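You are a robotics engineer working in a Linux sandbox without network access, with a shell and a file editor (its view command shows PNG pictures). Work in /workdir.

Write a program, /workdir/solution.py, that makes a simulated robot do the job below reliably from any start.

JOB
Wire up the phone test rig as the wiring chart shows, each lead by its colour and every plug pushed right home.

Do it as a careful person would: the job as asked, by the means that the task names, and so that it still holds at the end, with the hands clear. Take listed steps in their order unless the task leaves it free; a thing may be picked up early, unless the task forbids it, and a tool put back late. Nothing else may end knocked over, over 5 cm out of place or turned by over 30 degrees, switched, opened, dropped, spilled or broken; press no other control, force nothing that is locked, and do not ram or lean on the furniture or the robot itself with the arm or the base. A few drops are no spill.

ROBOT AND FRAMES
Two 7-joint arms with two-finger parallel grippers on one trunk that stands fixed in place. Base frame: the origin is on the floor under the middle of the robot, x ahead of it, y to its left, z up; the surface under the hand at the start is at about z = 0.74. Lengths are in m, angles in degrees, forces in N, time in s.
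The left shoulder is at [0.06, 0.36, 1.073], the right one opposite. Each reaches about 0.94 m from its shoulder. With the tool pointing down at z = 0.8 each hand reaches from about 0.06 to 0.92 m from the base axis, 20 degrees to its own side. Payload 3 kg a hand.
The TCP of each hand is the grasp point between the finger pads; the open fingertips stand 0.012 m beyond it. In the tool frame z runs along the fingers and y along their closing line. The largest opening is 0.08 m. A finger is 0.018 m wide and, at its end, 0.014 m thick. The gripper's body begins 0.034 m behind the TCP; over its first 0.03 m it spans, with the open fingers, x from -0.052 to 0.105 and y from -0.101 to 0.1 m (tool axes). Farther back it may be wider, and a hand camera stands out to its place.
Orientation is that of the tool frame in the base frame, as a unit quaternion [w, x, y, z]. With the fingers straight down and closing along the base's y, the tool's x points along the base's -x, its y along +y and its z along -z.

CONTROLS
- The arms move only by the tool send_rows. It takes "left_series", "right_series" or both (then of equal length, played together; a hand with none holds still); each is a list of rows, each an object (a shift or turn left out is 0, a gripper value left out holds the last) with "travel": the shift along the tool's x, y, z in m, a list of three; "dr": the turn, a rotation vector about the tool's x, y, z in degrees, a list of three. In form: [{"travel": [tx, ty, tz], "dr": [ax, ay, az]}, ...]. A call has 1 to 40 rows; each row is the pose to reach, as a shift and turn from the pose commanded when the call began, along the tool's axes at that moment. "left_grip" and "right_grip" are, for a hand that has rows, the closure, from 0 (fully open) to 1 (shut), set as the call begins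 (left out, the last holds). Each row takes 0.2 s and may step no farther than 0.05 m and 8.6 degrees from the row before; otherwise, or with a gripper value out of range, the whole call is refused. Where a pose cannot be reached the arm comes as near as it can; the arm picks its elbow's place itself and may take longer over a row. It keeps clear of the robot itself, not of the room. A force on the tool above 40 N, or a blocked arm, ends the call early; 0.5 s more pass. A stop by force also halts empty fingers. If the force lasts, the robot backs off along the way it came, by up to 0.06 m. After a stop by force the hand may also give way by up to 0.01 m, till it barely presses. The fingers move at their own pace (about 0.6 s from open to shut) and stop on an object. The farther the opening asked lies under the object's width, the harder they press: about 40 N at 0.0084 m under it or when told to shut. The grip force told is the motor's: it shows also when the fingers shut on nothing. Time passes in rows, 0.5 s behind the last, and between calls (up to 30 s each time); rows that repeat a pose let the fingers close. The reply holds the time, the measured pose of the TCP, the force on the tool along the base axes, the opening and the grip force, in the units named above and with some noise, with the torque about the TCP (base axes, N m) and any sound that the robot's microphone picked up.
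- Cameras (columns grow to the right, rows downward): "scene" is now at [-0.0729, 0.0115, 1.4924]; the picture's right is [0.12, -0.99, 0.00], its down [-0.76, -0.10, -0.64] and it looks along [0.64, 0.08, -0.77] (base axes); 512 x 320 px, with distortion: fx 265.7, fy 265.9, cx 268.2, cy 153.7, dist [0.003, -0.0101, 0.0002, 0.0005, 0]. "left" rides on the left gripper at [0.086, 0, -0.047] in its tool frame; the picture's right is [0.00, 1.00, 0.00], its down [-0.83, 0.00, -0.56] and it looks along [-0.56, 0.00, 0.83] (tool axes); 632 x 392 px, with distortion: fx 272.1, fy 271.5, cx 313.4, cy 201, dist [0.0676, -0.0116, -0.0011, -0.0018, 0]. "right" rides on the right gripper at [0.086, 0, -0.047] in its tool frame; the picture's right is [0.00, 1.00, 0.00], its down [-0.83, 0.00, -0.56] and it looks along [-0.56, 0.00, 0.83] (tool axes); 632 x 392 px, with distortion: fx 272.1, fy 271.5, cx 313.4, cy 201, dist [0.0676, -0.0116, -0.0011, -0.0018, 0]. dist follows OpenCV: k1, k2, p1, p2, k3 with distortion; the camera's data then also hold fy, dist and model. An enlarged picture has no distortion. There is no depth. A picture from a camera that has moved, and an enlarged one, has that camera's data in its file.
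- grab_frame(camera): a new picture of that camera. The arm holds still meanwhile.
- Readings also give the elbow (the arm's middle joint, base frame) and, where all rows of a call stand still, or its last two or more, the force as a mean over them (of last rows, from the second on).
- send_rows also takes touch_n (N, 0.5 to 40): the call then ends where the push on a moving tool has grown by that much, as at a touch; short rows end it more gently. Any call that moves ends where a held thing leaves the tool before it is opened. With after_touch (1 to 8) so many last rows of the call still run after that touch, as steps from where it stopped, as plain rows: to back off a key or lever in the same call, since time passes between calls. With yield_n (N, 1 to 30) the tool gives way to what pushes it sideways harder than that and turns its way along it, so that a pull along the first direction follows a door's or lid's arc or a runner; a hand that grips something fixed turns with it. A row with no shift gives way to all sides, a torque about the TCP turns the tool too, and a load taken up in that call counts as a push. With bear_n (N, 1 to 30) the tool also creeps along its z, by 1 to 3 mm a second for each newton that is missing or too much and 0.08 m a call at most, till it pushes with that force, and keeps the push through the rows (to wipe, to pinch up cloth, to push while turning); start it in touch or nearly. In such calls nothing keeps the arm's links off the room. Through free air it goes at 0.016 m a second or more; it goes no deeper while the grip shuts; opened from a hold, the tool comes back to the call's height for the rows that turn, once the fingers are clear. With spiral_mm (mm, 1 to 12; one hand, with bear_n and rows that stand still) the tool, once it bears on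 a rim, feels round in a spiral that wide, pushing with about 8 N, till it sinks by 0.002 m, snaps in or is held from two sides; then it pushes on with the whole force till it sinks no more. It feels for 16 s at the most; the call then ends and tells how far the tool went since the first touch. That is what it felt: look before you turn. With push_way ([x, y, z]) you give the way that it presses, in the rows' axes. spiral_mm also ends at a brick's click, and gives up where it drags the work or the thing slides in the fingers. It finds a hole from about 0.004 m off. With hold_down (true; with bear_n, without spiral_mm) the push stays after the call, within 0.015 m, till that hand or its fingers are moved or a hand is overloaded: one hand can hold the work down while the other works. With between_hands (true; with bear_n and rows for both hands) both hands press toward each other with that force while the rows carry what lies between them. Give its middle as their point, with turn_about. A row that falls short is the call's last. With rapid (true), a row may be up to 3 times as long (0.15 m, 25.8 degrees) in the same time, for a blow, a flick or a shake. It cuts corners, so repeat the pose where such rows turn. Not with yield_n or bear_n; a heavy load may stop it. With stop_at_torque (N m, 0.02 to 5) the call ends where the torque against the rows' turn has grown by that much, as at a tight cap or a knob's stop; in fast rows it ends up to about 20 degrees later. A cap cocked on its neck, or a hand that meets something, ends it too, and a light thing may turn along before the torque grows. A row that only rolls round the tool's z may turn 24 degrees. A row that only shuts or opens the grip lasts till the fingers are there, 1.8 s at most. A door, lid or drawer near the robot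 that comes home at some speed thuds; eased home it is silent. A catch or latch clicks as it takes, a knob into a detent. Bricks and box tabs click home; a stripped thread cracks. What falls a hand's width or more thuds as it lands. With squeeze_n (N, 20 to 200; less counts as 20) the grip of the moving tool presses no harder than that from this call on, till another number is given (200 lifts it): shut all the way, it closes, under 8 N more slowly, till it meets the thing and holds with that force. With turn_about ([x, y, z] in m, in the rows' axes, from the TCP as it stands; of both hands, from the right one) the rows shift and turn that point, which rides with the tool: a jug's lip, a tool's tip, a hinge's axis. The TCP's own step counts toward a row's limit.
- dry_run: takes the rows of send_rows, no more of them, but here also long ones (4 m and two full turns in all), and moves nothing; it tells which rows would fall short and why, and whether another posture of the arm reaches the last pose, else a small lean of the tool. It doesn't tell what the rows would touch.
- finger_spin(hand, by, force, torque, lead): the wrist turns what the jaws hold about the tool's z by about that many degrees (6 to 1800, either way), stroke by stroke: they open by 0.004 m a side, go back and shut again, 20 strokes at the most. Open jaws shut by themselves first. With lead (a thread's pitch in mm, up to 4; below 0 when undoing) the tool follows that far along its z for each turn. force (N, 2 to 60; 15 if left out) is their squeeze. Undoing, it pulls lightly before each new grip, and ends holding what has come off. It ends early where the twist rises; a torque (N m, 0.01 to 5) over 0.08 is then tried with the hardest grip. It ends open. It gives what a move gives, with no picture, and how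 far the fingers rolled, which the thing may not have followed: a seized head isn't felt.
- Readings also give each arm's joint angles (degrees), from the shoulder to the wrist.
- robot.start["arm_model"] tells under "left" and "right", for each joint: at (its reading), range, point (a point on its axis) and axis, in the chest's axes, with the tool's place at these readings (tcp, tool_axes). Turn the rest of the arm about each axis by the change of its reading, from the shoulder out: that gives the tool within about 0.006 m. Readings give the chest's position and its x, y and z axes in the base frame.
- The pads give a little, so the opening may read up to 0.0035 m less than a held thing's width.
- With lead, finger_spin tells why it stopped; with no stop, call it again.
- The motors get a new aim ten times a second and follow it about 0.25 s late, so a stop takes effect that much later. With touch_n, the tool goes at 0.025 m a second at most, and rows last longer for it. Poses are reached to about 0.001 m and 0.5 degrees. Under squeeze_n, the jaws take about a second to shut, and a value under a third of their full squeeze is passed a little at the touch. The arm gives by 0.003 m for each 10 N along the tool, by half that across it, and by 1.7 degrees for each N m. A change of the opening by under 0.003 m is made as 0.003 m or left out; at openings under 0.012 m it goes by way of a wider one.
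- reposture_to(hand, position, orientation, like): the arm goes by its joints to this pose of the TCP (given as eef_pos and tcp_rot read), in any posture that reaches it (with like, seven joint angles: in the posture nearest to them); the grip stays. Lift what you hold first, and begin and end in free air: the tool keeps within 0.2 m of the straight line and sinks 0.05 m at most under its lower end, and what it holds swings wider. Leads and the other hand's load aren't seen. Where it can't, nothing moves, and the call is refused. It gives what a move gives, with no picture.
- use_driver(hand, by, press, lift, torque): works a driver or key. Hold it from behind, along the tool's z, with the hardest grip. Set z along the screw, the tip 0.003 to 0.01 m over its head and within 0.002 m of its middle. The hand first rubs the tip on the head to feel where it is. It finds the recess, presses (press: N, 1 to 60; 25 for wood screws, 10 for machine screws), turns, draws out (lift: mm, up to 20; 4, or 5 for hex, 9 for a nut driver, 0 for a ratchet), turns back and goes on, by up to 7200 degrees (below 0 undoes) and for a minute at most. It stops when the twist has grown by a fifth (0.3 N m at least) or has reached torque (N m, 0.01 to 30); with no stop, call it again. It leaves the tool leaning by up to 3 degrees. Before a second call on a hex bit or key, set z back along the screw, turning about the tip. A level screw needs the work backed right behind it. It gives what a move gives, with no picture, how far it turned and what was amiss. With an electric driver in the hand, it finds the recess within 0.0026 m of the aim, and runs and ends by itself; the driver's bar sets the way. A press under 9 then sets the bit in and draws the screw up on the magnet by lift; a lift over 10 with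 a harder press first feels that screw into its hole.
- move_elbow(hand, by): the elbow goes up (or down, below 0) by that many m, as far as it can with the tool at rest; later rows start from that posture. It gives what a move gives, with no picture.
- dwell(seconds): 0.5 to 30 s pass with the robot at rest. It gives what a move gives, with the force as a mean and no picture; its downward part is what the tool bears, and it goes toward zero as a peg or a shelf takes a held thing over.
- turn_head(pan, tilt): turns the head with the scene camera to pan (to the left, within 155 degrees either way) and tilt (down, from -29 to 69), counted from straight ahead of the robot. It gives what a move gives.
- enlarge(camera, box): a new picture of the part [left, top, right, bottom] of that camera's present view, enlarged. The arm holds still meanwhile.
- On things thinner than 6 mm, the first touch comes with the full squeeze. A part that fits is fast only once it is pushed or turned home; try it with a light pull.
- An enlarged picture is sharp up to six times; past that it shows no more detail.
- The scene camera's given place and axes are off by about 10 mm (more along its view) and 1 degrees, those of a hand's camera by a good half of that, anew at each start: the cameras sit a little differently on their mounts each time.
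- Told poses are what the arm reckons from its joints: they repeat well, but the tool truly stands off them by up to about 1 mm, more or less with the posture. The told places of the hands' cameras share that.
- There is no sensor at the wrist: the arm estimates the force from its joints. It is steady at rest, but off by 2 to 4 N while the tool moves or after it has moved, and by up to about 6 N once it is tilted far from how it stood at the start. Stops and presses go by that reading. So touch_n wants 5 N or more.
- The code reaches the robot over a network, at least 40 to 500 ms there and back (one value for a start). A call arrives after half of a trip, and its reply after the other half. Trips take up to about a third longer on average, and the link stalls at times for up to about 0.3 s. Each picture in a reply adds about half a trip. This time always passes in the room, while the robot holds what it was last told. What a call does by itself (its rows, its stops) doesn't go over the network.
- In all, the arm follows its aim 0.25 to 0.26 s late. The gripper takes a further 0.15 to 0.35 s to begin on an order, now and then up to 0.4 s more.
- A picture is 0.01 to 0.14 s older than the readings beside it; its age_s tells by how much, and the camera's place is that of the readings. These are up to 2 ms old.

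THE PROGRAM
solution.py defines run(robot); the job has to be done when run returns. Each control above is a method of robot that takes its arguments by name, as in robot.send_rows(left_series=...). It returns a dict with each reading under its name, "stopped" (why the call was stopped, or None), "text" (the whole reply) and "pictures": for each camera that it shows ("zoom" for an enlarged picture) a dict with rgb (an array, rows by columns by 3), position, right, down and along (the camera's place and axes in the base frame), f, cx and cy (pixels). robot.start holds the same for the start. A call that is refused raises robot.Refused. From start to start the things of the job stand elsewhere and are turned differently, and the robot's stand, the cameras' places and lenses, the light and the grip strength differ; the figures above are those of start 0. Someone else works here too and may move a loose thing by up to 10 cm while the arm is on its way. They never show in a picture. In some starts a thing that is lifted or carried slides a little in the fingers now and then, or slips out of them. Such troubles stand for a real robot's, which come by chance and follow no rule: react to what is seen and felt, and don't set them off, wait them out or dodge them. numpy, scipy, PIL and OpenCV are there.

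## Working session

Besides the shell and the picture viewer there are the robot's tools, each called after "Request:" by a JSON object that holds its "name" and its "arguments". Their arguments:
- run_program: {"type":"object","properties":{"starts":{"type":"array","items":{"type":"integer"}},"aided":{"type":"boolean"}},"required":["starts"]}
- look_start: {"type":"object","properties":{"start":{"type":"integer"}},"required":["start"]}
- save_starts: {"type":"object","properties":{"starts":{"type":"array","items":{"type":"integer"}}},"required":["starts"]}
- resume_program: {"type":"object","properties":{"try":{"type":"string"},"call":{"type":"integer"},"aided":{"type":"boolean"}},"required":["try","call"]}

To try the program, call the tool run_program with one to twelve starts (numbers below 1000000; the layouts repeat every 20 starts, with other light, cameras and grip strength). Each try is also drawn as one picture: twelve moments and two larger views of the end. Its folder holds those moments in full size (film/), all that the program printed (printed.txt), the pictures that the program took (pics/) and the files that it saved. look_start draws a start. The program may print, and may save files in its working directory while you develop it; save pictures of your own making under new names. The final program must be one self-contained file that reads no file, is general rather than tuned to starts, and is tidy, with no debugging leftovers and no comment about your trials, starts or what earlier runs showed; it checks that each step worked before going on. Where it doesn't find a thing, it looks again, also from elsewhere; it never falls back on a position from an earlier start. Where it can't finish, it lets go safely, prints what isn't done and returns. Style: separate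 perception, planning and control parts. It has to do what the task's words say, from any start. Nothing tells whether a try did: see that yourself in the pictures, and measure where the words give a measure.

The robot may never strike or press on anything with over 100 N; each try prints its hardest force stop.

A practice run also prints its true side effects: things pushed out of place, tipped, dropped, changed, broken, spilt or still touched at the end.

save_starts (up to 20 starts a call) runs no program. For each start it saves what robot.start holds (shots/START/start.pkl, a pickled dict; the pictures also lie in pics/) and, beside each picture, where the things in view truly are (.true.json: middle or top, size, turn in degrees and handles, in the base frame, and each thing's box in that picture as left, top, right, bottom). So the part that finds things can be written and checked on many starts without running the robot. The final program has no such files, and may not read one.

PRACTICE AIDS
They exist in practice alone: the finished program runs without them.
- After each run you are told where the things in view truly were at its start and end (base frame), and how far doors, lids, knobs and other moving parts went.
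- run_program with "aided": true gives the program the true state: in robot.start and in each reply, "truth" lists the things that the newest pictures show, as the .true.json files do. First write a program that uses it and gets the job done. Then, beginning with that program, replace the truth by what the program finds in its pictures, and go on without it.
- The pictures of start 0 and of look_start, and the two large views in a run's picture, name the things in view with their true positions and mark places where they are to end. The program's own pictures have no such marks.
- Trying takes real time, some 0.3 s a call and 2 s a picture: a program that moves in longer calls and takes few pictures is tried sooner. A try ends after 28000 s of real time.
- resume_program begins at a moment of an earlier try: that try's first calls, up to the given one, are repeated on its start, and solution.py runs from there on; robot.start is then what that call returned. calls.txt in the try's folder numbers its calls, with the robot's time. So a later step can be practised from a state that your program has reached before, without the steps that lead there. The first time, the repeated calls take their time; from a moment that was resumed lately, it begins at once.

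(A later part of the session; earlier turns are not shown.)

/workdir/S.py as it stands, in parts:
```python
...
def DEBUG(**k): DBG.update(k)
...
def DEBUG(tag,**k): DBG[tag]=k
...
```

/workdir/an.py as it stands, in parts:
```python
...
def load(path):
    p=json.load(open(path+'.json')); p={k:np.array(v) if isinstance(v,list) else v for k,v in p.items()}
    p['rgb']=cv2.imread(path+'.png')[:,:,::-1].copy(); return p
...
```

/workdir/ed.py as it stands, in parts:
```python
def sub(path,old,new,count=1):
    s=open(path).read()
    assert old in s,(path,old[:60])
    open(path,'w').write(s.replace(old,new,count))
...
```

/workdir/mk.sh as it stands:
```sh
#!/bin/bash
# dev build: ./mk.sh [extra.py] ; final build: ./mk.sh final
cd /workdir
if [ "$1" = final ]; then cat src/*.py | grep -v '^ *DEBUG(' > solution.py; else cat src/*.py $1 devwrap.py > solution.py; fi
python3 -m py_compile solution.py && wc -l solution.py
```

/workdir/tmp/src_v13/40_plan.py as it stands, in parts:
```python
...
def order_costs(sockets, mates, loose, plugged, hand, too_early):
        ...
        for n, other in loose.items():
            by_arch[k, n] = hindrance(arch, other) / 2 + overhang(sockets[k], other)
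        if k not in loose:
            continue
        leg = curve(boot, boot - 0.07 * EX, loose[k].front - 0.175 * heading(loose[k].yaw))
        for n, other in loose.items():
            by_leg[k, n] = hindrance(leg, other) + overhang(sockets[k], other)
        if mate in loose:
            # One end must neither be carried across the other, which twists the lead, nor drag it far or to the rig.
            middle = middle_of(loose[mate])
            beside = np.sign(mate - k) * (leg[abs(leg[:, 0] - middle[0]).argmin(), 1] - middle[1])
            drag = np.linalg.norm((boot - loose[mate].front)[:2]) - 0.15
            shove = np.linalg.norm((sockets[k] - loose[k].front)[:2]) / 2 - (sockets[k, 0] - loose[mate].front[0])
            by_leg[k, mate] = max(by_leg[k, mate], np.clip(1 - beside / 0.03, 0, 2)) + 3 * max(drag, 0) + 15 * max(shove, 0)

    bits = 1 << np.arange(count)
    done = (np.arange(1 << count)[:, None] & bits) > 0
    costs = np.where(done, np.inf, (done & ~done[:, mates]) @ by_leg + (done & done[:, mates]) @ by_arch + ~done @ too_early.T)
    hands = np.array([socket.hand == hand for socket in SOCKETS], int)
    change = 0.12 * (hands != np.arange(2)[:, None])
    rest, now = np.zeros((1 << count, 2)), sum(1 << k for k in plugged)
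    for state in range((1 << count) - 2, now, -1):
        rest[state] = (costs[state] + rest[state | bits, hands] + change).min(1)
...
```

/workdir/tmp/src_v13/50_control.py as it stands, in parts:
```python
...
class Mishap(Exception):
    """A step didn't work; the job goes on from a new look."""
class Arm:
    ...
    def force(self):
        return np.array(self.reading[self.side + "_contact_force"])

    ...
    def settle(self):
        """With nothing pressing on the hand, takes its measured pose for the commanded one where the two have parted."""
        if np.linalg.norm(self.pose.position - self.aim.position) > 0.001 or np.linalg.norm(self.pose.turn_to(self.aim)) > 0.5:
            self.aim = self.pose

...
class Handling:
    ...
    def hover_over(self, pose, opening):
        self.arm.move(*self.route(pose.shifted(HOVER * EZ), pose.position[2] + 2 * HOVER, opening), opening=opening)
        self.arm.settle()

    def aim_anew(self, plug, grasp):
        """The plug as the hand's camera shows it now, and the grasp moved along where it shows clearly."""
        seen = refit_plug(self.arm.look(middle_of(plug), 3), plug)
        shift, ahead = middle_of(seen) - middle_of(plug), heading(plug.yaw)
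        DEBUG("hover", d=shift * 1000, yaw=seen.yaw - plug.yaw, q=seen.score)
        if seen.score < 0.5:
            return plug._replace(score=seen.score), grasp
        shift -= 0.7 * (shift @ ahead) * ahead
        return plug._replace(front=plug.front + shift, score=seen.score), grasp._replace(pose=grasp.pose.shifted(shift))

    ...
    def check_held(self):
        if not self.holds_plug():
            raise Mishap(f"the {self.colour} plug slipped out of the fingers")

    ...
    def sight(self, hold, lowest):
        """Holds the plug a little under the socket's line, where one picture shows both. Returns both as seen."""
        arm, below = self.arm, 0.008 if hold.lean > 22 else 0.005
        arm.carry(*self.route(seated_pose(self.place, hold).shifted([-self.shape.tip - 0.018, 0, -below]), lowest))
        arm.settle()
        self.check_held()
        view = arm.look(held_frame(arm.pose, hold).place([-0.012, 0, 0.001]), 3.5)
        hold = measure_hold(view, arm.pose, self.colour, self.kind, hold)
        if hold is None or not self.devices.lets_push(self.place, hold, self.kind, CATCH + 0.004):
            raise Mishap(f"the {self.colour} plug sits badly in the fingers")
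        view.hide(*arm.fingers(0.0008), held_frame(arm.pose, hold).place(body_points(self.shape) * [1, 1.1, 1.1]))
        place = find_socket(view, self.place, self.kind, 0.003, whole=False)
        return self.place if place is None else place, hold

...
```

```bash
cd /workdir && for r in 038_start30 037_start150 033_start70 037_start130 037_start110; do echo $r; grep -E ' (costs|STEP) ' runs/$r/out.txt | sed -E 's/(STEP k=[0-9]+).*/\1/' | head -20 | cut -d' ' -f3- | cut -c1-110 | paste -sd' ' | fold -w 250; done; sed -n 1,60p devwrap.py
```

```text
038_start30
p25 costs c=[1.2 1.3 2.3 2.8 2.9 1.4 1.2 2.4 1.2 1.  1.  1. ] p32 costs c=[1.7 1.8 2.7 3.3 3.  1.8 1.2 2.6 1.6 1.2 1.2 1.2] p34 STEP k=6 p42 costs c=[1.1 1.2 1.2 2.7 0.9 1.3 inf 2.3 1.1 0.8 0.8 0.8] p44 STEP k=10 p51 costs c=[1.1 1.2 1.2 2.7 0.9 1.3 
inf 1.6 1.2 0.8 inf 0.8] p53 STEP k=9 p59 costs c=[1.1 1.2 1.2 2.7 0.9 1.3 inf 1.3 0.8 inf inf 0.8] p61 STEP k=8 p66 costs c=[1.1 1.2 1.2 2.7 0.9 1.3 inf 0.8 inf inf inf 0.8] p68 STEP k=11 p72 costs c=[0.8 0.9 0.9 2.4 0.6 0.9 inf 0.5 inf inf inf inf]
 p74 STEP k=7 p78 costs c=[0.5 0.6 0.6 2.1 0.3 0.6 inf inf inf inf inf inf] p85 costs c=[0.7 0.8 0.5 2.3 0.5 1.2 inf inf inf inf inf inf] p87 STEP k=2 p95 costs c=[1.1 1.2 inf 3.5 0.9 1.5 inf inf inf inf inf inf] p97 STEP k=4 p103 costs c=[1.  1.1 in
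f 3.5 0.8 1.3 inf inf inf inf inf inf] p107 STEP k=4
037_start150
p25 costs c=[1.2 1.3 2.3 2.8 2.8 1.4 1.1 2.4 1.2 1.  1.  1.1] p32 costs c=[1.7 1.7 2.7 3.3 3.  1.8 1.2 2.6 1.6 1.2 1.2 1.2] p34 STEP k=6 p42 costs c=[1.2 1.2 1.2 2.7 0.9 1.3 inf 2.2 1.1 0.8 0.8 0.8] p44 STEP k=10 p51 costs c=[1.2 1.2 1.2 2.7 0.9 1.3 
inf 1.5 1.2 0.8 inf 0.8] p53 STEP k=9 p59 costs c=[1.2 1.2 1.2 2.7 0.9 1.3 inf 1.2 0.8 inf inf 0.8] p61 STEP k=8 p66 costs c=[1.2 1.2 1.2 2.7 0.9 1.3 inf 0.8 inf inf inf 0.8] p68 STEP k=7 p73 costs c=[0.7 0.7 0.7 2.2 0.4 0.8 inf inf inf inf inf 0.3] 
p75 STEP k=11 p78 costs c=[0.5 0.6 0.6 2.1 0.3 0.7 inf inf inf inf inf inf] p85 costs c=[0.7 0.8 0.5 2.3 0.6 1.2 inf inf inf inf inf inf] p87 STEP k=2 p95 costs c=[0.4 0.5 inf 2.  0.5 0.2 inf inf inf inf inf inf] p97 STEP k=5 p104 costs c=[0.2 0.4 in
f 0.  0.  inf inf inf inf inf inf inf] p106 STEP k=3
033_start70
p25 costs c=[1.3 1.3 2.3 2.9 2.9 1.4 1.2 1.9 1.2 1.  1.  1.1] p32 costs c=[1.7 1.7 2.7 3.3 3.  1.8 1.2 2.1 1.6 1.2 1.2 1.2] p34 STEP k=6 p45 costs c=[2.3 2.3 3.2 3.9 2.  2.4 1.9 3.  2.8 1.9 1.9 1.9] p47 STEP k=6 p56 costs c=[1.2 1.2 1.2 2.7 0.9 1.3 i
nf 2.1 1.1 0.8 0.8 0.8] p58 STEP k=10 p65 costs c=[1.2 1.2 1.2 2.7 0.9 1.3 inf 1.4 1.2 0.8 inf 0.8] p67 STEP k=9 p73 costs c=[1.2 1.2 1.2 2.7 0.9 1.3 inf 1.2 0.8 inf inf 0.8] p75 STEP k=8 p80 costs c=[1.2 1.2 1.2 2.7 0.9 1.3 inf 0.8 inf inf inf 0.8] 
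p82 STEP k=7 p87 costs c=[0.7 0.7 0.7 2.2 0.4 0.8 inf inf inf inf inf 0.3] p89 STEP k=11 p92 costs c=[0.6 0.6 0.6 2.1 0.3 0.7 inf inf inf inf inf inf] p99 costs c=[0.7 0.8 0.5 2.3 0.6 1.2 inf inf inf inf inf inf] p101 STEP k=2 p109 costs c=[0.4 0.5 i
nf 2.  0.5 0.2 inf inf inf inf inf inf] p111 STEP k=5
037_start130
p25 costs c=[1.2 1.4 3.3 2.9 4.  1.4 1.2 2.4 1.2 1.  1.  1.1] p32 costs c=[1.9 2.  3.7 3.5 4.4 2.  1.6 2.8 1.6 1.4 1.4 1.4] p34 STEP k=10 p42 costs c=[1.9 2.  3.7 3.5 4.4 2.  1.6 2.1 1.8 1.4 inf 1.4] p44 STEP k=9 p51 costs c=[1.9 2.  3.7 3.5 4.4 2.  
1.6 1.8 1.4 inf inf 1.4] p53 STEP k=8 p58 costs c=[1.8 1.8 3.6 3.3 4.2 1.9 1.3 1.6 1.4 inf inf 1.3] p60 STEP k=6 p67 costs c=[1.3 1.3 2.3 2.8 2.  1.4 inf 1.9 0.8 inf inf 0.8] p71 STEP k=8 p76 costs c=[1.1 1.2 1.2 2.7 0.9 1.3 inf 0.8 inf inf inf 0.8] 
p78 STEP k=7 p83 costs c=[0.6 0.7 0.7 2.2 0.4 0.8 inf inf inf inf inf 0.3] p85 STEP k=11 p88 costs c=[0.5 0.6 0.6 2.1 0.3 0.7 inf inf inf inf inf inf] p95 costs c=[0.7 0.8 0.5 2.3 0.4 0.7 inf inf inf inf inf inf] p97 STEP k=4 p105 costs c=[0.4 0.5 0.
5 2.  inf 0.2 inf inf inf inf inf inf] p107 STEP k=5
037_start110
p25 costs c=[1.2 1.3 3.3 2.9 3.9 1.4 1.1 2.4 1.2 1.  1.  1.1] p32 costs c=[1.9 2.  3.7 3.5 4.3 2.  1.5 2.8 1.6 1.4 1.4 1.4] p34 STEP k=10 p42 costs c=[1.9 2.  3.7 3.5 4.3 2.  1.6 2.1 1.8 1.4 inf 1.4] p44 STEP k=9 p51 costs c=[1.9 2.  3.7 3.5 4.3 2.  
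1.6 1.8 1.4 inf inf 1.4] p53 STEP k=8 p58 costs c=[2.2 2.3 4.  3.6 4.2 2.1 1.8 2.7 1.9 inf inf 1.8] p60 STEP k=6 p66 costs c=[1.2 1.3 3.3 2.8 3.1 1.4 0.8 1.7 0.8 inf inf 0.8] p70 STEP k=6 p76 costs c=[1.2 1.3 2.3 2.8 2.  1.4 inf 1.5 0.8 inf inf 0.8] 
p80 STEP k=8 p85 costs c=[1.1 1.2 1.2 2.7 0.9 1.3 inf 0.8 inf inf inf 0.8] p87 STEP k=7 p92 costs c=[0.6 0.7 0.7 2.2 0.4 0.8 inf inf inf inf inf 0.3] p94 STEP k=11 p97 costs c=[0.5 0.6 0.6 2.1 0.3 0.7 inf inf inf inf inf inf] p104 costs c=[0.4 0.5 0.
5 2.  0.2 0.6 inf inf inf inf inf inf] p106 STEP k=4


# ---- development only
import pickle as _pk, traceback as _tb, time as _time
np.set_printoptions(precision=4,suppress=True,linewidth=250)
_OUT=open('out.txt','w'); _LOG=[]; _ST={'t':0,'n':0}
def _fmt(v):
    if isinstance(v,(float,np.floating)): return f'{v:.4g}'
    if isinstance(v,np.ndarray): return str(np.round(v,4 if abs(v).max()<1.2 else 1))
    return str(v).replace('np.float64','').replace('array','').replace('\n','')
def DEBUG(tag,**k):
    print(f"{_ST['t']:.0f}s c{_ST['n']} p{len(_LOG)-1} {tag}",*[f'{a}={_fmt(b)}' for a,b in k.items()],file=_OUT,flush=True)
class _Rec:
    def __init__(s,r): s._r=r; s.start=r.start; s.Refused=r.Refused
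    def __getattr__(s,name):
        def call(**k):
            import sys
            r=getattr(s._r,name)(**k); _ST['n']+=1; _ST['t']=r.get('time',_ST['t'])
            if name in('grab_frame','enlarge'):
                f=sys._getframe(1); loc={}
                if f.f_code.co_name=='look':
                    arm=f.f_locals['self']; loc={'ins':sorted(f.f_back.f_locals['self'].in_sockets()) if hasattr(f.f_back.f_locals.get('self'),'in_sockets') else None,'mount':arm.mount,'pose':tuple(arm.pose),'gap':arm.opening,'sockets':arm.sockets,'joints':arm.joints,'bulky':getattr(f.f_back.f_locals.get('self'),'bulky',None)}; f=f.f_back
                for a in('hold','plug','guess','k','kind'):
                    if a in f.f_locals and isinstance(f.f_locals[a],(tuple,int,str,np.integer)): v=f.f_locals[a]; loc[a]=tuple(v) if isinstance(v,tuple) else v
                p=dict(r['pictures']['zoom' if name=='enlarge' else k['camera']]); p['rgb']=cv2.imencode('.png',p['rgb'])[1]
                _LOG.append(dict(cam=k['camera'],tag=f.f_code.co_name,pic=p,truth=r.get('truth'),t=_ST['t'],**loc))
            elif r.get('stopped') or r.get('heard'): DEBUG('  >>',stopped=r.get('stopped'),heard=r.get('heard'))
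            return r
        return call
_run=run
def run(robot):
    try: _run(_Rec(robot))
    except Exception: print(_tb.format_exc()[-600:]); _tb.print_exc(file=_OUT)
    finally:
        DEBUG('finished',cpu=_time.process_time()); [_pk.dump(_LOG[i:i+70],open(f'log{i//70}.pkl','wb')) for i in range(0,len(_LOG),70)]
```

```bash
cd /workdir && cat > t55.py <<'E'
import pickle,numpy as np
R=pickle.load(open('tmp/mates.pkl','rb'))
for r in sorted(R,key=lambda r:(int(r['run'].split('start')[1])%20,r['k'])):
    s=np.r_[r['socket'],0]; v=np.r_[np.array(r['plug'])-s,np.array(r['mate'])-s]*[1000,1000,1,1000,1000,1]; d=(np.array(r['after'])-r['mate'])*[1000,1000,1]
    if v[3]-v[0]>33 and v[0]<-50: print(r['run'],int(r['run'].split('start')[1])%20,r['k'],v.round().astype(int),d.round().astype(int))
E
python3 t55.py; cat ed.py; grep -h ' hover ' runs/0{33,37,38,39}*/out.txt | python3 -c "
import sys,re,numpy as np
D=[]
for l in sys.stdin:
    d=[float(x) for x in re.search(r'd=\[(.*?)\]',l)[1].split()]; D.append((np.hypot(d[0],d[1]),float(re.search(r'yaw=(\S+)',l)[1]),float(re.search(r'q=(\S+)',l)[1])))
D=np.array(D); print(len(D),np.percentile(D[:,0],[50,90,95,99])); print(D[D[:,0]>2].round(2).tolist())"
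```

```text
037_start44 4 2 [-108  -75  -12  -73 -107   -1] [ 15  -1 -23]
019_start24 4 7 [-166  -95   55  -95 -268    0] [ -7   1 -63]
037_start44 4 7 [-167  -96   48 -115 -266   -1] [ -5   7 -65]
038_start84 4 7 [-165  -95   54  -94 -263    0] [ -4  -6 -54]
038_start84 4 10 [-84  42  -2 -48  90   6] [ 5 -2 -3]
030_start7 7 11 [-52 -60 -13 -14  -9 -10] [ -4  -1 -12]
038_start150 10 0 [-100   54   38  -64  -42    9] [ 16 -10  -9]
028_start150 10 2 [-98 -72  62 -48 -96  44] [29 12 20]
033_start70 10 2 [-116 -109   62  -74 -128   54] [68 53 15]
037_start150 10 2 [-116 -109   62  -73 -130   55] [68 50 15]
038_start30 10 2 [-117 -108   61  -75 -128   54] [68 46 14]
028_start110 10 10 [-65  14 -29 -21  68  -3] [11 -3  3]
032_start12 12 11 [-90 -65 -51 -35  21  -2] [0 2 2]
018_start15 15 0 [-91 -34  48 -37 -95  12] [21 19 29]
032_start16 16 6 [-157   60  170 -121   72  131] [ 84  28 -72]
018_start18 18 4 [-73 -26 -33 -37  20 -30] [ 2 -1 -8]
019_start38 18 4 [-74 -26 -33 -39  20 -30] [ 2  0 -8]
020_start58 18 4 [-73 -26 -33 -38  20 -30] [ 2  0 -8]
026_start78 18 4 [-74 -26 -33 -38  20 -30] [ 2 -1 -8]
038_start98 18 4 [-73 -27 -33 -38  19 -30] [ 2 -1 -8]
def sub(path,old,new,count=1):
    s=open(path).read()
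    assert old in s,(path,old[:60])
    open(path,'w').write(s.replace(old,new,count))
def between(path,a,b,new):
    s=open(path).read(); i=s.index(a); j=s.index(b,i) if b else len(s)
    open(path,'w').write(s[:i]+new+s[j:])
487 [ 0.78480686  2.0880613   4.0911029  10.15859957]
[[10.51, 5.73, 0.29], [4.53, -0.35, 0.22], [2.0, 0.02, 0.45], [2.01, -0.38, 0.85], [8.3, 1.3, 0.86], [13.26, 12.36, 0.31], [2.3, -1.51, 0.51], [6.29, -1.98, 0.37], [3.38, -0.85, 0.42], [3.96, -0.25, 0.41], [3.61, -1.34, 0.78], [5.23, 1.19, 0.58], [2.09, -0.13, 0.73], [5.23, 0.47, 0.83], [2.33, -0.11, 0.87], [2.28, 0.3, 0.81], [3.2, 0.43, 0.73], [2.01, 0.23, 0.88], [5.72, -14.63, 0.34], [8.1, 9.45, 0.35], [7.27, 5.6, 0.25], [7.51, 9.2, 0.33], [5.52, -7.76, 0.24], [10.14, 10.48, 0.34], [10.48, 14.89, 0.25], [2.05, -1.54, 0.54], [4.83, 0.48, 0.32], [2.33, -0.92, 0.53], [2.51, -0.05, 0.86], [2.9, -0.53, 0.74], [2.33, 0.74, 0.61], [2.55, 0.67, 0.62], [2.2, -0.3, 0.73], [4.12, 0.37, 0.82], [2.77, 0.15, 0.85], [2.06, -0.44, 0.74], [2.15, -0.02, 0.87], [2.02, -0.29, 0.89], [10.43, -10.19, 0.15], [4.58, 2.2, 0.18], [2.01, -10.7, 0.39], [2.09, -1.99, 0.66], [2.55, -11.44, 0.43], [5.95, -6.92, 0.67], [2.44, 0.55, 0.83], [2.04, 1.22, 0.76], [3.5, -0.09, 0.77], [2.32, -0.49, 0.76], [8.32, 16.24, 0.79], [10.3, 16.58, 0.8], [2.08, -0.57, 0.87], [2.22, 0.4, 0.69], [4.02, 1.01, 0.51], [10.1, 19.54, 0.54], [4.31, -0.08, 0.85], [3.26, -0.51, 0.86], [8.38, 5.54, 0.82], [10.1, 17.47, 0.86], [2.97, -7.53, 0.44]]
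```

```bash
cd /workdir && python3 - <<'E'
from ed import *
sub('src/40_plan.py',"""            shove = np.linalg.norm((sockets[k] - loose[k].front)[:2]) / 2 - (sockets[k, 0] - loose[mate].front[0])
            by_leg[k, mate] = max(by_leg[k, mate], np.clip(1 - beside / 0.03, 0, 2)) + 3 * max(drag, 0) + 15 * max(shove, 0)
""","""            shove, room = sockets[k, 0] - loose[k].front[0] - 0.05, sockets[k, 0] - loose[mate].front[0] - 0.015
            by_leg[k, mate] = max(by_leg[k, mate], np.clip(1 - beside / 0.03, 0, 2)) + 3 * max(drag, shove * (shove > room), 0)
""")
sub('src/40_plan.py',"nor drag it far or to the rig.","nor move it far or to the rig.")
sub('src/50_control.py',"        shift -= 0.7 * (shift @ ahead) * ahead\n","""        # A plug that lies a little high seems to lie further ahead.
        shift -= np.clip(0.7 * shift @ ahead, -0.003, 0.003) * ahead
""")
sub('src/50_control.py',"""        arm.settle()
        self.check_held()
        view =""","""        arm.settle()
        self.check_held()
        self.idle_force = arm.force
        view =""")
sub('src/50_control.py',"""        self.check_held()
        arm.aim, self.idle_force = arm.pose, arm.force
""","""        self.check_held()
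        DEBUG("early", push=self.idle_force[0] - arm.force[0])
        if self.idle_force[0] - arm.force[0] > 14:
            raise Mishap(f"the {self.colour} plug met the rig too early")
        arm.aim, self.idle_force = arm.pose, arm.force
""")
E
python3 tidy.py; ./mk.sh
```

```text
attrs set()
default never overridden outline count
max line 128 lines>130: 0 >120: 34
1969 solution.py
```

Request:
{"name": "run_program", "arguments": {"starts": [30,150,70,44,18,15,7,12], "aided": true}}

```text
start 30: the program ran to its end; ended at 743 s after 451 calls; force stops 0; side effects: none; picture: runs/040_start30/film.png
truly, at the start (base frame, m): blue lead middle [0.376, 0.188, 0.742]; blue phone plug middle [0.486, 0.204, 0.744], turned -96.0 degrees; blue usb plug middle [0.48, 0.149, 0.744], turned -96.0 degrees; red lead middle [0.415, -0.139, 0.743]; red banana plug middle [0.498, -0.061, 0.745], turned -66.0 degrees; red banana plug middle [0.526, -0.11, 0.745], turned -61.0 degrees; black lead middle [0.411, 0.079, 0.742]; black banana plug middle [0.525, 0.091, 0.745], turned -98.0 degrees; black banana plug middle [0.517, 0.036, 0.745], turned -98.0 degrees; white lead middle [0.334, -0.164, 0.743]; white usb plug middle [0.439, -0.129, 0.745], turned -86.0 degrees; white phone plug middle [0.442, -0.175, 0.745], turned -82.0 degrees; yellow lead middle [0.438, -0.399, 0.743]; yellow usb plug middle [0.545, -0.402, 0.744], turned -105.0 degrees; yellow power plug middle [0.54, -0.458, 0.745], turned -108.0 degrees; green lead middle [0.398, -0.334, 0.743]
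truly, at the end (base frame, m): blue lead middle [0.485, 0.118, 0.76]; blue phone plug middle [0.591, 0.161, 0.776], turned -90.0 degrees; blue usb plug middle [0.591, 0.08, 0.776], turned -90.0 degrees; red lead middle [0.513, -0.076, 0.76]; red banana plug middle [0.593, 0.028, 0.776], turned -90.0 degrees; red banana plug middle [0.593, -0.078, 0.776], turned -90.0 degrees; black lead middle [0.485, -0.061, 0.758]; black banana plug middle [0.593, -0.014, 0.776], turned -90.0 degrees; black banana plug middle [0.593, -0.116, 0.776], turned -90.0 degrees; white lead middle [0.511, -0.175, 0.764]; white usb plug middle [0.591, -0.158, 0.776], turned -90.0 degrees; white phone plug middle [0.591, -0.287, 0.776], turned -91.0 degrees; yellow lead middle [0.506, -0.318, 0.764]; yellow usb plug middle [0.591, -0.198, 0.776], turned -90.0 degrees; yellow power plug middle [0.591, -0.421, 0.776], turned -90.0 degrees; green lead middle [0.522, -0.296, 0.764]
All twelve plugs are home.

start 150: the program ran to its end; ended at 902 s after 515 calls; force stops 0; side effects: none; picture: runs/040_start150/film.png
truly, at the start (base frame, m): blue lead middle [0.376, 0.188, 0.742]; blue phone plug middle [0.486, 0.204, 0.744], turned -96.0 degrees; blue usb plug middle [0.48, 0.149, 0.744], turned -96.0 degrees; red lead middle [0.415, -0.139, 0.743]; red banana plug middle [0.498, -0.061, 0.745], turned -66.0 degrees; red banana plug middle [0.526, -0.11, 0.745], turned -61.0 degrees; black lead middle [0.411, 0.079, 0.742]; black banana plug middle [0.525, 0.091, 0.745], turned -98.0 degrees; black banana plug middle [0.517, 0.036, 0.745], turned -98.0 degrees; white lead middle [0.334, -0.164, 0.743]; white usb plug middle [0.439, -0.129, 0.745], turned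 -86.0 degrees; white phone plug middle [0.442, -0.175, 0.745], turned -82.0 degrees; yellow lead middle [0.438, -0.399, 0.743]; yellow usb plug middle [0.545, -0.402, 0.744], turned -105.0 degrees; yellow power plug middle [0.54, -0.458, 0.745], turned -108.0 degrees; green lead middle [0.398, -0.334, 0.743]
truly, at the end (base frame, m): blue lead middle [0.485, 0.119, 0.76]; blue phone plug middle [0.591, 0.161, 0.776], turned -90.0 degrees; blue usb plug middle [0.591, 0.08, 0.776], turned -90.0 degrees; red lead middle [0.513, -0.077, 0.759]; red banana plug middle [0.593, 0.028, 0.776], turned -90.0 degrees; red banana plug middle [0.593, -0.078, 0.776], turned -90.0 degrees; black lead middle [0.485, -0.061, 0.758]; black banana plug middle [0.593, -0.014, 0.776], turned -90.0 degrees; black banana plug middle [0.593, -0.116, 0.776], turned -90.0 degrees; white lead middle [0.511, -0.175, 0.763]; white usb plug middle [0.591, -0.158, 0.776], turned -90.0 degrees; white phone plug middle [0.591, -0.287, 0.776], turned -91.0 degrees; yellow lead middle [0.505, -0.318, 0.765]; yellow usb plug middle [0.591, -0.198, 0.776], turned -90.0 degrees; yellow power plug middle [0.591, -0.421, 0.776], turned -90.0 degrees; green lead middle [0.522, -0.296, 0.765]
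Going on from a new look: the fingers didn't close on the white lead alone.
All twelve plugs are home.

start 70: the program ran to its end; ended at 826 s after 491 calls; force stops 0; side effects: none; picture: runs/040_start70/film.png
truly, at the start (base frame, m): blue lead middle [0.376, 0.188, 0.742]; blue phone plug middle [0.486, 0.204, 0.744], turned -96.0 degrees; blue usb plug middle [0.48, 0.149, 0.744], turned -96.0 degrees; red lead middle [0.415, -0.139, 0.743]; red banana plug middle [0.498, -0.061, 0.745], turned -66.0 degrees; red banana plug middle [0.526, -0.11, 0.745], turned -61.0 degrees; black lead middle [0.411, 0.079, 0.742]; black banana plug middle [0.525, 0.091, 0.745], turned -98.0 degrees; black banana plug middle [0.517, 0.036, 0.745], turned -98.0 degrees; white lead middle [0.334, -0.164, 0.743]; white usb plug middle [0.439, -0.128, 0.745], turned -86.0 degrees; white phone plug middle [0.442, -0.175, 0.745], turned -82.0 degrees; yellow lead middle [0.439, -0.399, 0.743]; yellow usb plug middle [0.545, -0.401, 0.744], turned -105.0 degrees; yellow power plug middle [0.541, -0.458, 0.745], turned -108.0 degrees; green lead middle [0.398, -0.334, 0.743]
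truly, at the end (base frame, m): blue lead middle [0.485, 0.119, 0.76]; blue phone plug middle [0.591, 0.161, 0.777], turned -90.0 degrees; blue usb plug middle [0.591, 0.08, 0.776], turned -90.0 degrees; red lead middle [0.513, -0.076, 0.76]; red banana plug middle [0.593, 0.028, 0.776], turned -90.0 degrees; red banana plug middle [0.593, -0.078, 0.776], turned -90.0 degrees; black lead middle [0.485, -0.061, 0.757]; black banana plug middle [0.593, -0.014, 0.776], turned -90.0 degrees; black banana plug middle [0.593, -0.116, 0.776], turned -90.0 degrees; white lead middle [0.511, -0.175, 0.764]; white usb plug middle [0.591, -0.158, 0.776], turned -91.0 degrees; white phone plug middle [0.591, -0.287, 0.776], turned -91.0 degrees; yellow lead middle [0.504, -0.309, 0.766]; yellow usb plug middle [0.591, -0.198, 0.776], turned -90.0 degrees; yellow power plug middle [0.592, -0.421, 0.776], turned -90.0 degrees; green lead middle [0.517, -0.298, 0.766]
Going on from a new look: the blue plug sits badly in the fingers.
All twelve plugs are home.

start 44: the program ran to its end; ended at 1122 s after 658 calls; force stops 1, the hardest at 40 N; side effects: none; picture: runs/040_start44/film.png
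truly, at the start (base frame, m): blue lead middle [0.492, 0.331, 0.742]; blue phone plug middle [0.599, 0.36, 0.744], turned -89.0 degrees; blue usb plug middle [0.6, 0.304, 0.744], turned -89.0 degrees; red lead middle [0.407, 0.077, 0.742]; red banana plug middle [0.519, 0.101, 0.745], turned -92.0 degrees; red banana plug middle [0.517, 0.045, 0.745], turned -92.0 degrees; black lead middle [0.434, 0.232, 0.742]; black banana plug middle [0.549, 0.233, 0.745], turned -104.0 degrees; black banana plug middle [0.536, 0.179, 0.745], turned -104.0 degrees; white lead middle [0.539, 0.036, 0.742]; white usb plug middle [0.614, 0.105, 0.744], turned -119.0 degrees; white phone plug middle [0.587, 0.056, 0.744], turned -119.0 degrees; yellow lead middle [0.389, -0.221, 0.742]; yellow usb plug middle [0.477, -0.153, 0.744], turned -67.0 degrees; yellow power plug middle [0.5, -0.204, 0.745], turned -67.0 degrees; green lead middle [0.518, -0.226, 0.743]
truly, at the end (base frame, m): blue lead middle [0.535, 0.269, 0.759]; blue phone plug middle [0.641, 0.311, 0.776], turned -90.0 degrees; blue usb plug middle [0.641, 0.23, 0.776], turned -90.0 degrees; red lead middle [0.536, 0.13, 0.759]; red banana plug middle [0.643, 0.178, 0.776], turned -90.0 degrees; red banana plug middle [0.643, 0.072, 0.776], turned -90.0 degrees; black lead middle [0.534, 0.085, 0.758]; black banana plug middle [0.643, 0.136, 0.776], turned -90.0 degrees; black banana plug middle [0.643, 0.034, 0.776], turned -90.0 degrees; white lead middle [0.556, -0.114, 0.763]; white usb plug middle [0.641, -0.008, 0.776], turned -90.0 degrees; white phone plug middle [0.641, -0.137, 0.776], turned -91.0 degrees; yellow lead middle [0.55, -0.159, 0.758]; yellow usb plug middle [0.641, -0.048, 0.776], turned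 -90.0 degrees; yellow power plug middle [0.642, -0.271, 0.776], turned -90.0 degrees; green lead middle [0.547, -0.194, 0.757]
Going on from a new look: the fingers didn't close on the yellow lead alone.
All twelve plugs are home.

start 18: the program ran to its end; ended at 928 s after 524 calls; force stops 0; side effects: none; picture: runs/040_start18/film.png
truly, at the start (base frame, m): blue lead middle [0.414, 0.232, 0.742]; blue phone plug middle [0.524, 0.244, 0.744], turned -98.0 degrees; blue usb plug middle [0.517, 0.189, 0.744], turned -98.0 degrees; red lead middle [0.496, 0.037, 0.743]; red banana plug middle [0.606, -0.002, 0.745], turned -120.0 degrees; red banana plug middle [0.571, -0.048, 0.745], turned -123.0 degrees; black lead middle [0.448, 0.086, 0.743]; black banana plug middle [0.559, 0.116, 0.745], turned -88.0 degrees; black banana plug middle [0.56, 0.064, 0.746], turned -89.0 degrees; white lead middle [0.517, -0.187, 0.742]; white usb plug middle [0.628, -0.179, 0.744], turned -100.0 degrees; white phone plug middle [0.618, -0.234, 0.744], turned -100.0 degrees; yellow lead middle [0.448, -0.344, 0.742]; yellow usb plug middle [0.554, -0.308, 0.744], turned -86.0 degrees; yellow power plug middle [0.559, -0.363, 0.745], turned -86.0 degrees; green lead middle [0.385, -0.179, 0.743]
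truly, at the end (base frame, m): blue lead middle [0.535, 0.173, 0.759]; blue phone plug middle [0.641, 0.211, 0.776], turned -91.0 degrees; blue usb plug middle [0.641, 0.13, 0.776], turned -90.0 degrees; red lead middle [0.54, 0.001, 0.759]; red banana plug middle [0.643, 0.078, 0.776], turned -90.0 degrees; red banana plug middle [0.643, -0.028, 0.776], turned -90.0 degrees; black lead middle [0.534, -0.012, 0.759]; black banana plug middle [0.643, 0.036, 0.776], turned -90.0 degrees; black banana plug middle [0.643, -0.066, 0.776], turned -90.0 degrees; white lead middle [0.538, -0.175, 0.758]; white usb plug middle [0.641, -0.108, 0.776], turned -90.0 degrees; white phone plug middle [0.641, -0.237, 0.776], turned -91.0 degrees; yellow lead middle [0.549, -0.259, 0.761]; yellow usb plug middle [0.641, -0.148, 0.776], turned -90.0 degrees; yellow power plug middle [0.642, -0.371, 0.776], turned -91.0 degrees; green lead middle [0.537, -0.313, 0.758]
All twelve plugs are home.

start 15: the program ran to its end; ended at 786 s after 425 calls; force stops 0; side effects: none; picture: runs/040_start15/film.png
truly, at the start (base frame, m): blue lead middle [0.575, 0.212, 0.743]; blue phone plug middle [0.656, 0.289, 0.744], turned -60.0 degrees; blue usb plug middle [0.682, 0.24, 0.744], turned -64.0 degrees; red lead middle [0.541, 0.071, 0.742]; red banana plug middle [0.656, 0.066, 0.745], turned -107.0 degrees; red banana plug middle [0.639, 0.012, 0.745], turned -107.0 degrees; black lead middle [0.536, 0.156, 0.743]; black banana plug middle [0.648, 0.164, 0.746], turned -98.0 degrees; black banana plug middle [0.643, 0.111, 0.745], turned -100.0 degrees; white lead middle [0.494, -0.087, 0.742]; white usb plug middle [0.605, -0.084, 0.744], turned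 -103.0 degrees; white phone plug middle [0.592, -0.139, 0.744], turned -103.0 degrees; yellow lead middle [0.452, -0.304, 0.742]; yellow usb plug middle [0.553, -0.256, 0.744], turned -79.0 degrees; yellow power plug middle [0.564, -0.311, 0.745], turned -79.0 degrees; green lead middle [0.572, -0.184, 0.742]
truly, at the end (base frame, m): blue lead middle [0.603, 0.175, 0.765]; blue phone plug middle [0.691, 0.261, 0.776], turned -90.0 degrees; blue usb plug middle [0.691, 0.18, 0.776], turned -90.0 degrees; red lead middle [0.585, 0.074, 0.756]; red banana plug middle [0.693, 0.128, 0.776], turned -90.0 degrees; red banana plug middle [0.693, 0.022, 0.776], turned -90.0 degrees; black lead middle [0.589, 0.057, 0.76]; black banana plug middle [0.693, 0.086, 0.776], turned -90.0 degrees; black banana plug middle [0.693, -0.016, 0.776], turned -90.0 degrees; white lead middle [0.588, -0.122, 0.758]; white usb plug middle [0.691, -0.058, 0.776], turned -90.0 degrees; white phone plug middle [0.691, -0.187, 0.776], turned -91.0 degrees; yellow lead middle [0.598, -0.21, 0.763]; yellow usb plug middle [0.691, -0.098, 0.776], turned -89.0 degrees; yellow power plug middle [0.692, -0.321, 0.776], turned -90.0 degrees; green lead middle [0.585, -0.239, 0.757]
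All twelve plugs are home.

start 7: the program ran to its end; ended at 883 s after 461 calls; force stops 0; side effects: none; picture: runs/040_start7/film.png
truly, at the start (base frame, m): blue lead middle [0.569, 0.332, 0.742]; blue phone plug middle [0.68, 0.343, 0.744], turned -99.0 degrees; blue usb plug middle [0.672, 0.288, 0.744], turned -99.0 degrees; red lead middle [0.491, 0.092, 0.742]; red banana plug middle [0.597, 0.137, 0.745], turned -81.0 degrees; red banana plug middle [0.605, 0.082, 0.745], turned -81.0 degrees; black lead middle [0.553, 0.168, 0.742]; black banana plug middle [0.658, 0.207, 0.745], turned -79.0 degrees; black banana plug middle [0.668, 0.152, 0.745], turned -79.0 degrees; white lead middle [0.486, -0.082, 0.742]; white usb plug middle [0.567, -0.005, 0.744], turned -62.0 degrees; white phone plug middle [0.594, -0.055, 0.744], turned -62.0 degrees; yellow lead middle [0.511, -0.29, 0.742]; yellow usb plug middle [0.621, -0.27, 0.744], turned -94.0 degrees; yellow power plug middle [0.617, -0.326, 0.745], turned -94.0 degrees; green lead middle [0.522, -0.158, 0.742]
truly, at the end (base frame, m): blue lead middle [0.585, 0.269, 0.759]; blue phone plug middle [0.691, 0.311, 0.776], turned -90.0 degrees; blue usb plug middle [0.691, 0.23, 0.776], turned -90.0 degrees; red lead middle [0.586, 0.127, 0.756]; red banana plug middle [0.693, 0.178, 0.776], turned -90.0 degrees; red banana plug middle [0.693, 0.072, 0.776], turned -90.0 degrees; black lead middle [0.584, 0.09, 0.759]; black banana plug middle [0.693, 0.136, 0.776], turned -90.0 degrees; black banana plug middle [0.693, 0.034, 0.776], turned -90.0 degrees; white lead middle [0.588, -0.072, 0.758]; white usb plug middle [0.691, -0.008, 0.776], turned -90.0 degrees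; white phone plug middle [0.691, -0.137, 0.776], turned -90.0 degrees; yellow lead middle [0.598, -0.16, 0.763]; yellow usb plug middle [0.691, -0.048, 0.776], turned -90.0 degrees; yellow power plug middle [0.692, -0.271, 0.776], turned -89.0 degrees; green lead middle [0.585, -0.195, 0.757]
All twelve plugs are home.

start 12: the program ran to its end; ended at 894 s after 449 calls; force stops 0; side effects: none; picture: runs/040_start12/film.png
truly, at the start (base frame, m): blue lead middle [0.541, 0.23, 0.742]; blue phone plug middle [0.639, 0.282, 0.744], turned -77.0 degrees; blue usb plug middle [0.652, 0.228, 0.744], turned -77.0 degrees; red lead middle [0.547, 0.071, 0.742]; red banana plug middle [0.662, 0.05, 0.745], turned -119.0 degrees; red banana plug middle [0.635, 0.0, 0.745], turned -119.0 degrees; black lead middle [0.491, 0.155, 0.742]; black banana plug middle [0.606, 0.15, 0.745], turned -106.0 degrees; black banana plug middle [0.59, 0.097, 0.745], turned -106.0 degrees; white lead middle [0.517, -0.062, 0.742]; white usb plug middle [0.628, -0.055, 0.744], turned -101.0 degrees; white phone plug middle [0.617, -0.11, 0.744], turned -101.0 degrees; yellow lead middle [0.513, -0.293, 0.742]; yellow usb plug middle [0.625, -0.305, 0.744], turned -110.0 degrees; yellow power plug middle [0.606, -0.358, 0.745], turned -110.0 degrees; green lead middle [0.523, -0.172, 0.742]
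truly, at the end (base frame, m): blue lead middle [0.585, 0.222, 0.759]; blue phone plug middle [0.691, 0.261, 0.776], turned -90.0 degrees; blue usb plug middle [0.691, 0.18, 0.776], turned -90.0 degrees; red lead middle [0.585, 0.07, 0.758]; red banana plug middle [0.693, 0.128, 0.776], turned -90.0 degrees; red banana plug middle [0.693, 0.022, 0.776], turned -90.0 degrees; black lead middle [0.584, 0.035, 0.76]; black banana plug middle [0.693, 0.086, 0.776], turned -90.0 degrees; black banana plug middle [0.693, -0.016, 0.776], turned -90.0 degrees; white lead middle [0.588, -0.122, 0.758]; white usb plug middle [0.691, -0.058, 0.776], turned -90.0 degrees; white phone plug middle [0.691, -0.187, 0.776], turned -91.0 degrees; yellow lead middle [0.598, -0.209, 0.763]; yellow usb plug middle [0.691, -0.098, 0.776], turned -90.0 degrees; yellow power plug middle [0.692, -0.321, 0.776], turned -90.0 degrees; green lead middle [0.585, -0.245, 0.757]
All twelve plugs are home.
```

```bash
cd /workdir && cp tmp/solution_v10_final.py solution.py; python3 p2.py 200 $(ls runs | grep ^040) | cut -c1-300; grep -h ' early ' runs/040*/out.txt | python3 -c "
import sys,numpy as np
D=np.array([float(l.split('push=')[1]) for l in sys.stdin]); print(len(D),np.percentile(D,[0,5,50,95,100]))"; grep -B8 -A6 'its limit' runs/040_start44/out.txt | cut -c1-230
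```

```text
start12  0 4 5(c44,p46) S2(p54,r26,c8) 1 2 3~0 6 10 9 8 7~0 11 | 894s
start15  4 5 2 3 S1(p61,r55,c70) 1 0 6 11 9 8 7 10 | 786s
start150  10 9 S8(p53,r43,c77) S6(p60,r15,c64)!grip[61] 6(c65,p70) 11 8 7~4 S4(p107,r21,c28) S4(p119,r21,c28) 4 5 2 3 1 0 | 902s
start18  4 S10(p44,r15,c54) 6 8 0 S5(p89,r15,c37) S2(p97,r47,c30) 2 5~12 3 1 11(c68,p140) 7 10~0 S9(p164,r15,c85) 9 | 928s
start30  10 9 S8(p53,r43,c67) 6 11 8 7~4 4 5 3 1 0 2 | 743s
start44  S11(p34,r84,c70) S11(p45,r52,c38)LIMIT S11(p56,r60,c46) 7 S11(p77,r100,c97)!grip[77] 11 S10(p96,r26,c56) 9 10~12 8 6 5 S4(p150,r87,c70) 4 S2(p169,r111,c100) 3 1 0 2 0 7 0 | 1122s
start7  5 1 2(c55,p46) S3~4(p54,r57,c48) S0(p60,r56,c59) 0 3 4~0 10 6 9 8 7(c53,p130) 11 | 883s
start70  10 9 S8(p53,r43,c71) 6 8 7~4 11 4~0 5 3 1!bad[126] 1 0 2 | 826s
99 [-1.9  -1.3   0.7   2.21  4.3 ]
129s c72 p40 plug colour=green q={'audio': 0.9} at=[ 0.6327 -0.1804] yaw=35.54 coarse=0.7971
129s c73 p41 plug colour=green q={'audio': 0.91} at=[ 0.5994 -0.1347] yaw=37.5 coarse=0.7903
129s c73 p41 survey side=right loose=[0, 1, 2, 3, 4, 5, 6, 7, 8, 9, 10, 11] early=[(9, 11, 1.0), (10, 11, 1.0), (11, 9, 0.25), (11, 10, 0.25)] bulky=[]
129s c73 p41 costs c=[3.  2.7 2.4 3.6 3.6 3.1 3.7 2.1 3.2 4.8 2.3 2. ]
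140s c79 p45 close d=[0.1346 0.0421 0.    ] yaw=0.2031 q=0.9142 was=0.8713
140s c79 p45 heights z=[2, 0, 0, 0, 0, 0, 0, 0, 0, 0, 0, 0]
140s c79 p45 posture room=26 same=True
140s c79 p45 STEP k=11 shift=[ 0.5366 -0.2978  0.7542] grasp=((38.793), (0.0), (0.052), (0.004), (0.013), (38.0)) entry=None draw=0.008 bl=set() at=[ 0.48   -0.2278  0.7454]
148s c82 p45   >> stopped=stopped in row 1 (right hand): the force on the tool passed its limit at 40 N (the readings are from after the stop); the commanded pose is now the measured one heard=None
148s c82 p45 gripped gap=0.0015 force=[1.  0.8 1.2] err=[ 0.2369 -0.2859  0.7   ]
168s c88 p47 plug colour=white q={'phone': 0.8, 'usb': 0.44} at=[0.5999 0.0486] yaw=-29.33 coarse=0.8264
168s c89 p48 plug colour=white q={'phone': 0.51, 'usb': 0.82} at=[0.6267 0.0977] yaw=-28.62 coarse=0.8207
168s c90 p49 plug colour=yellow q={'usb': 0.92, 'power': 0.57} at=[ 0.4873 -0.1451] yaw=48.92 coarse=0.7964
168s c91 p50 plug colour=yellow q={'usb': 0.49, 'power': 0.9} at=[ 0.5899 -0.2978] yaw=-0.12 coarse=0.7125
168s c92 p51 plug colour=green q={'audio': 0.9} at=[ 0.6407 -0.1549] yaw=78.86 coarse=0.8147
```

```bash
cd /workdir && rm -rf tmp/src_v13 && cp -r src tmp/src_v14 && ./mk.sh final && cp solution.py tmp/solution_v14_final.py && grep -n -i -E 'debug|open\(|pickle|truth|layout|start [0-9]' solution.py; python3 -m pyflakes solution.py 2>&1 | head
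```

```text
1911 solution.py
python3.13: No module named pyflakes
```

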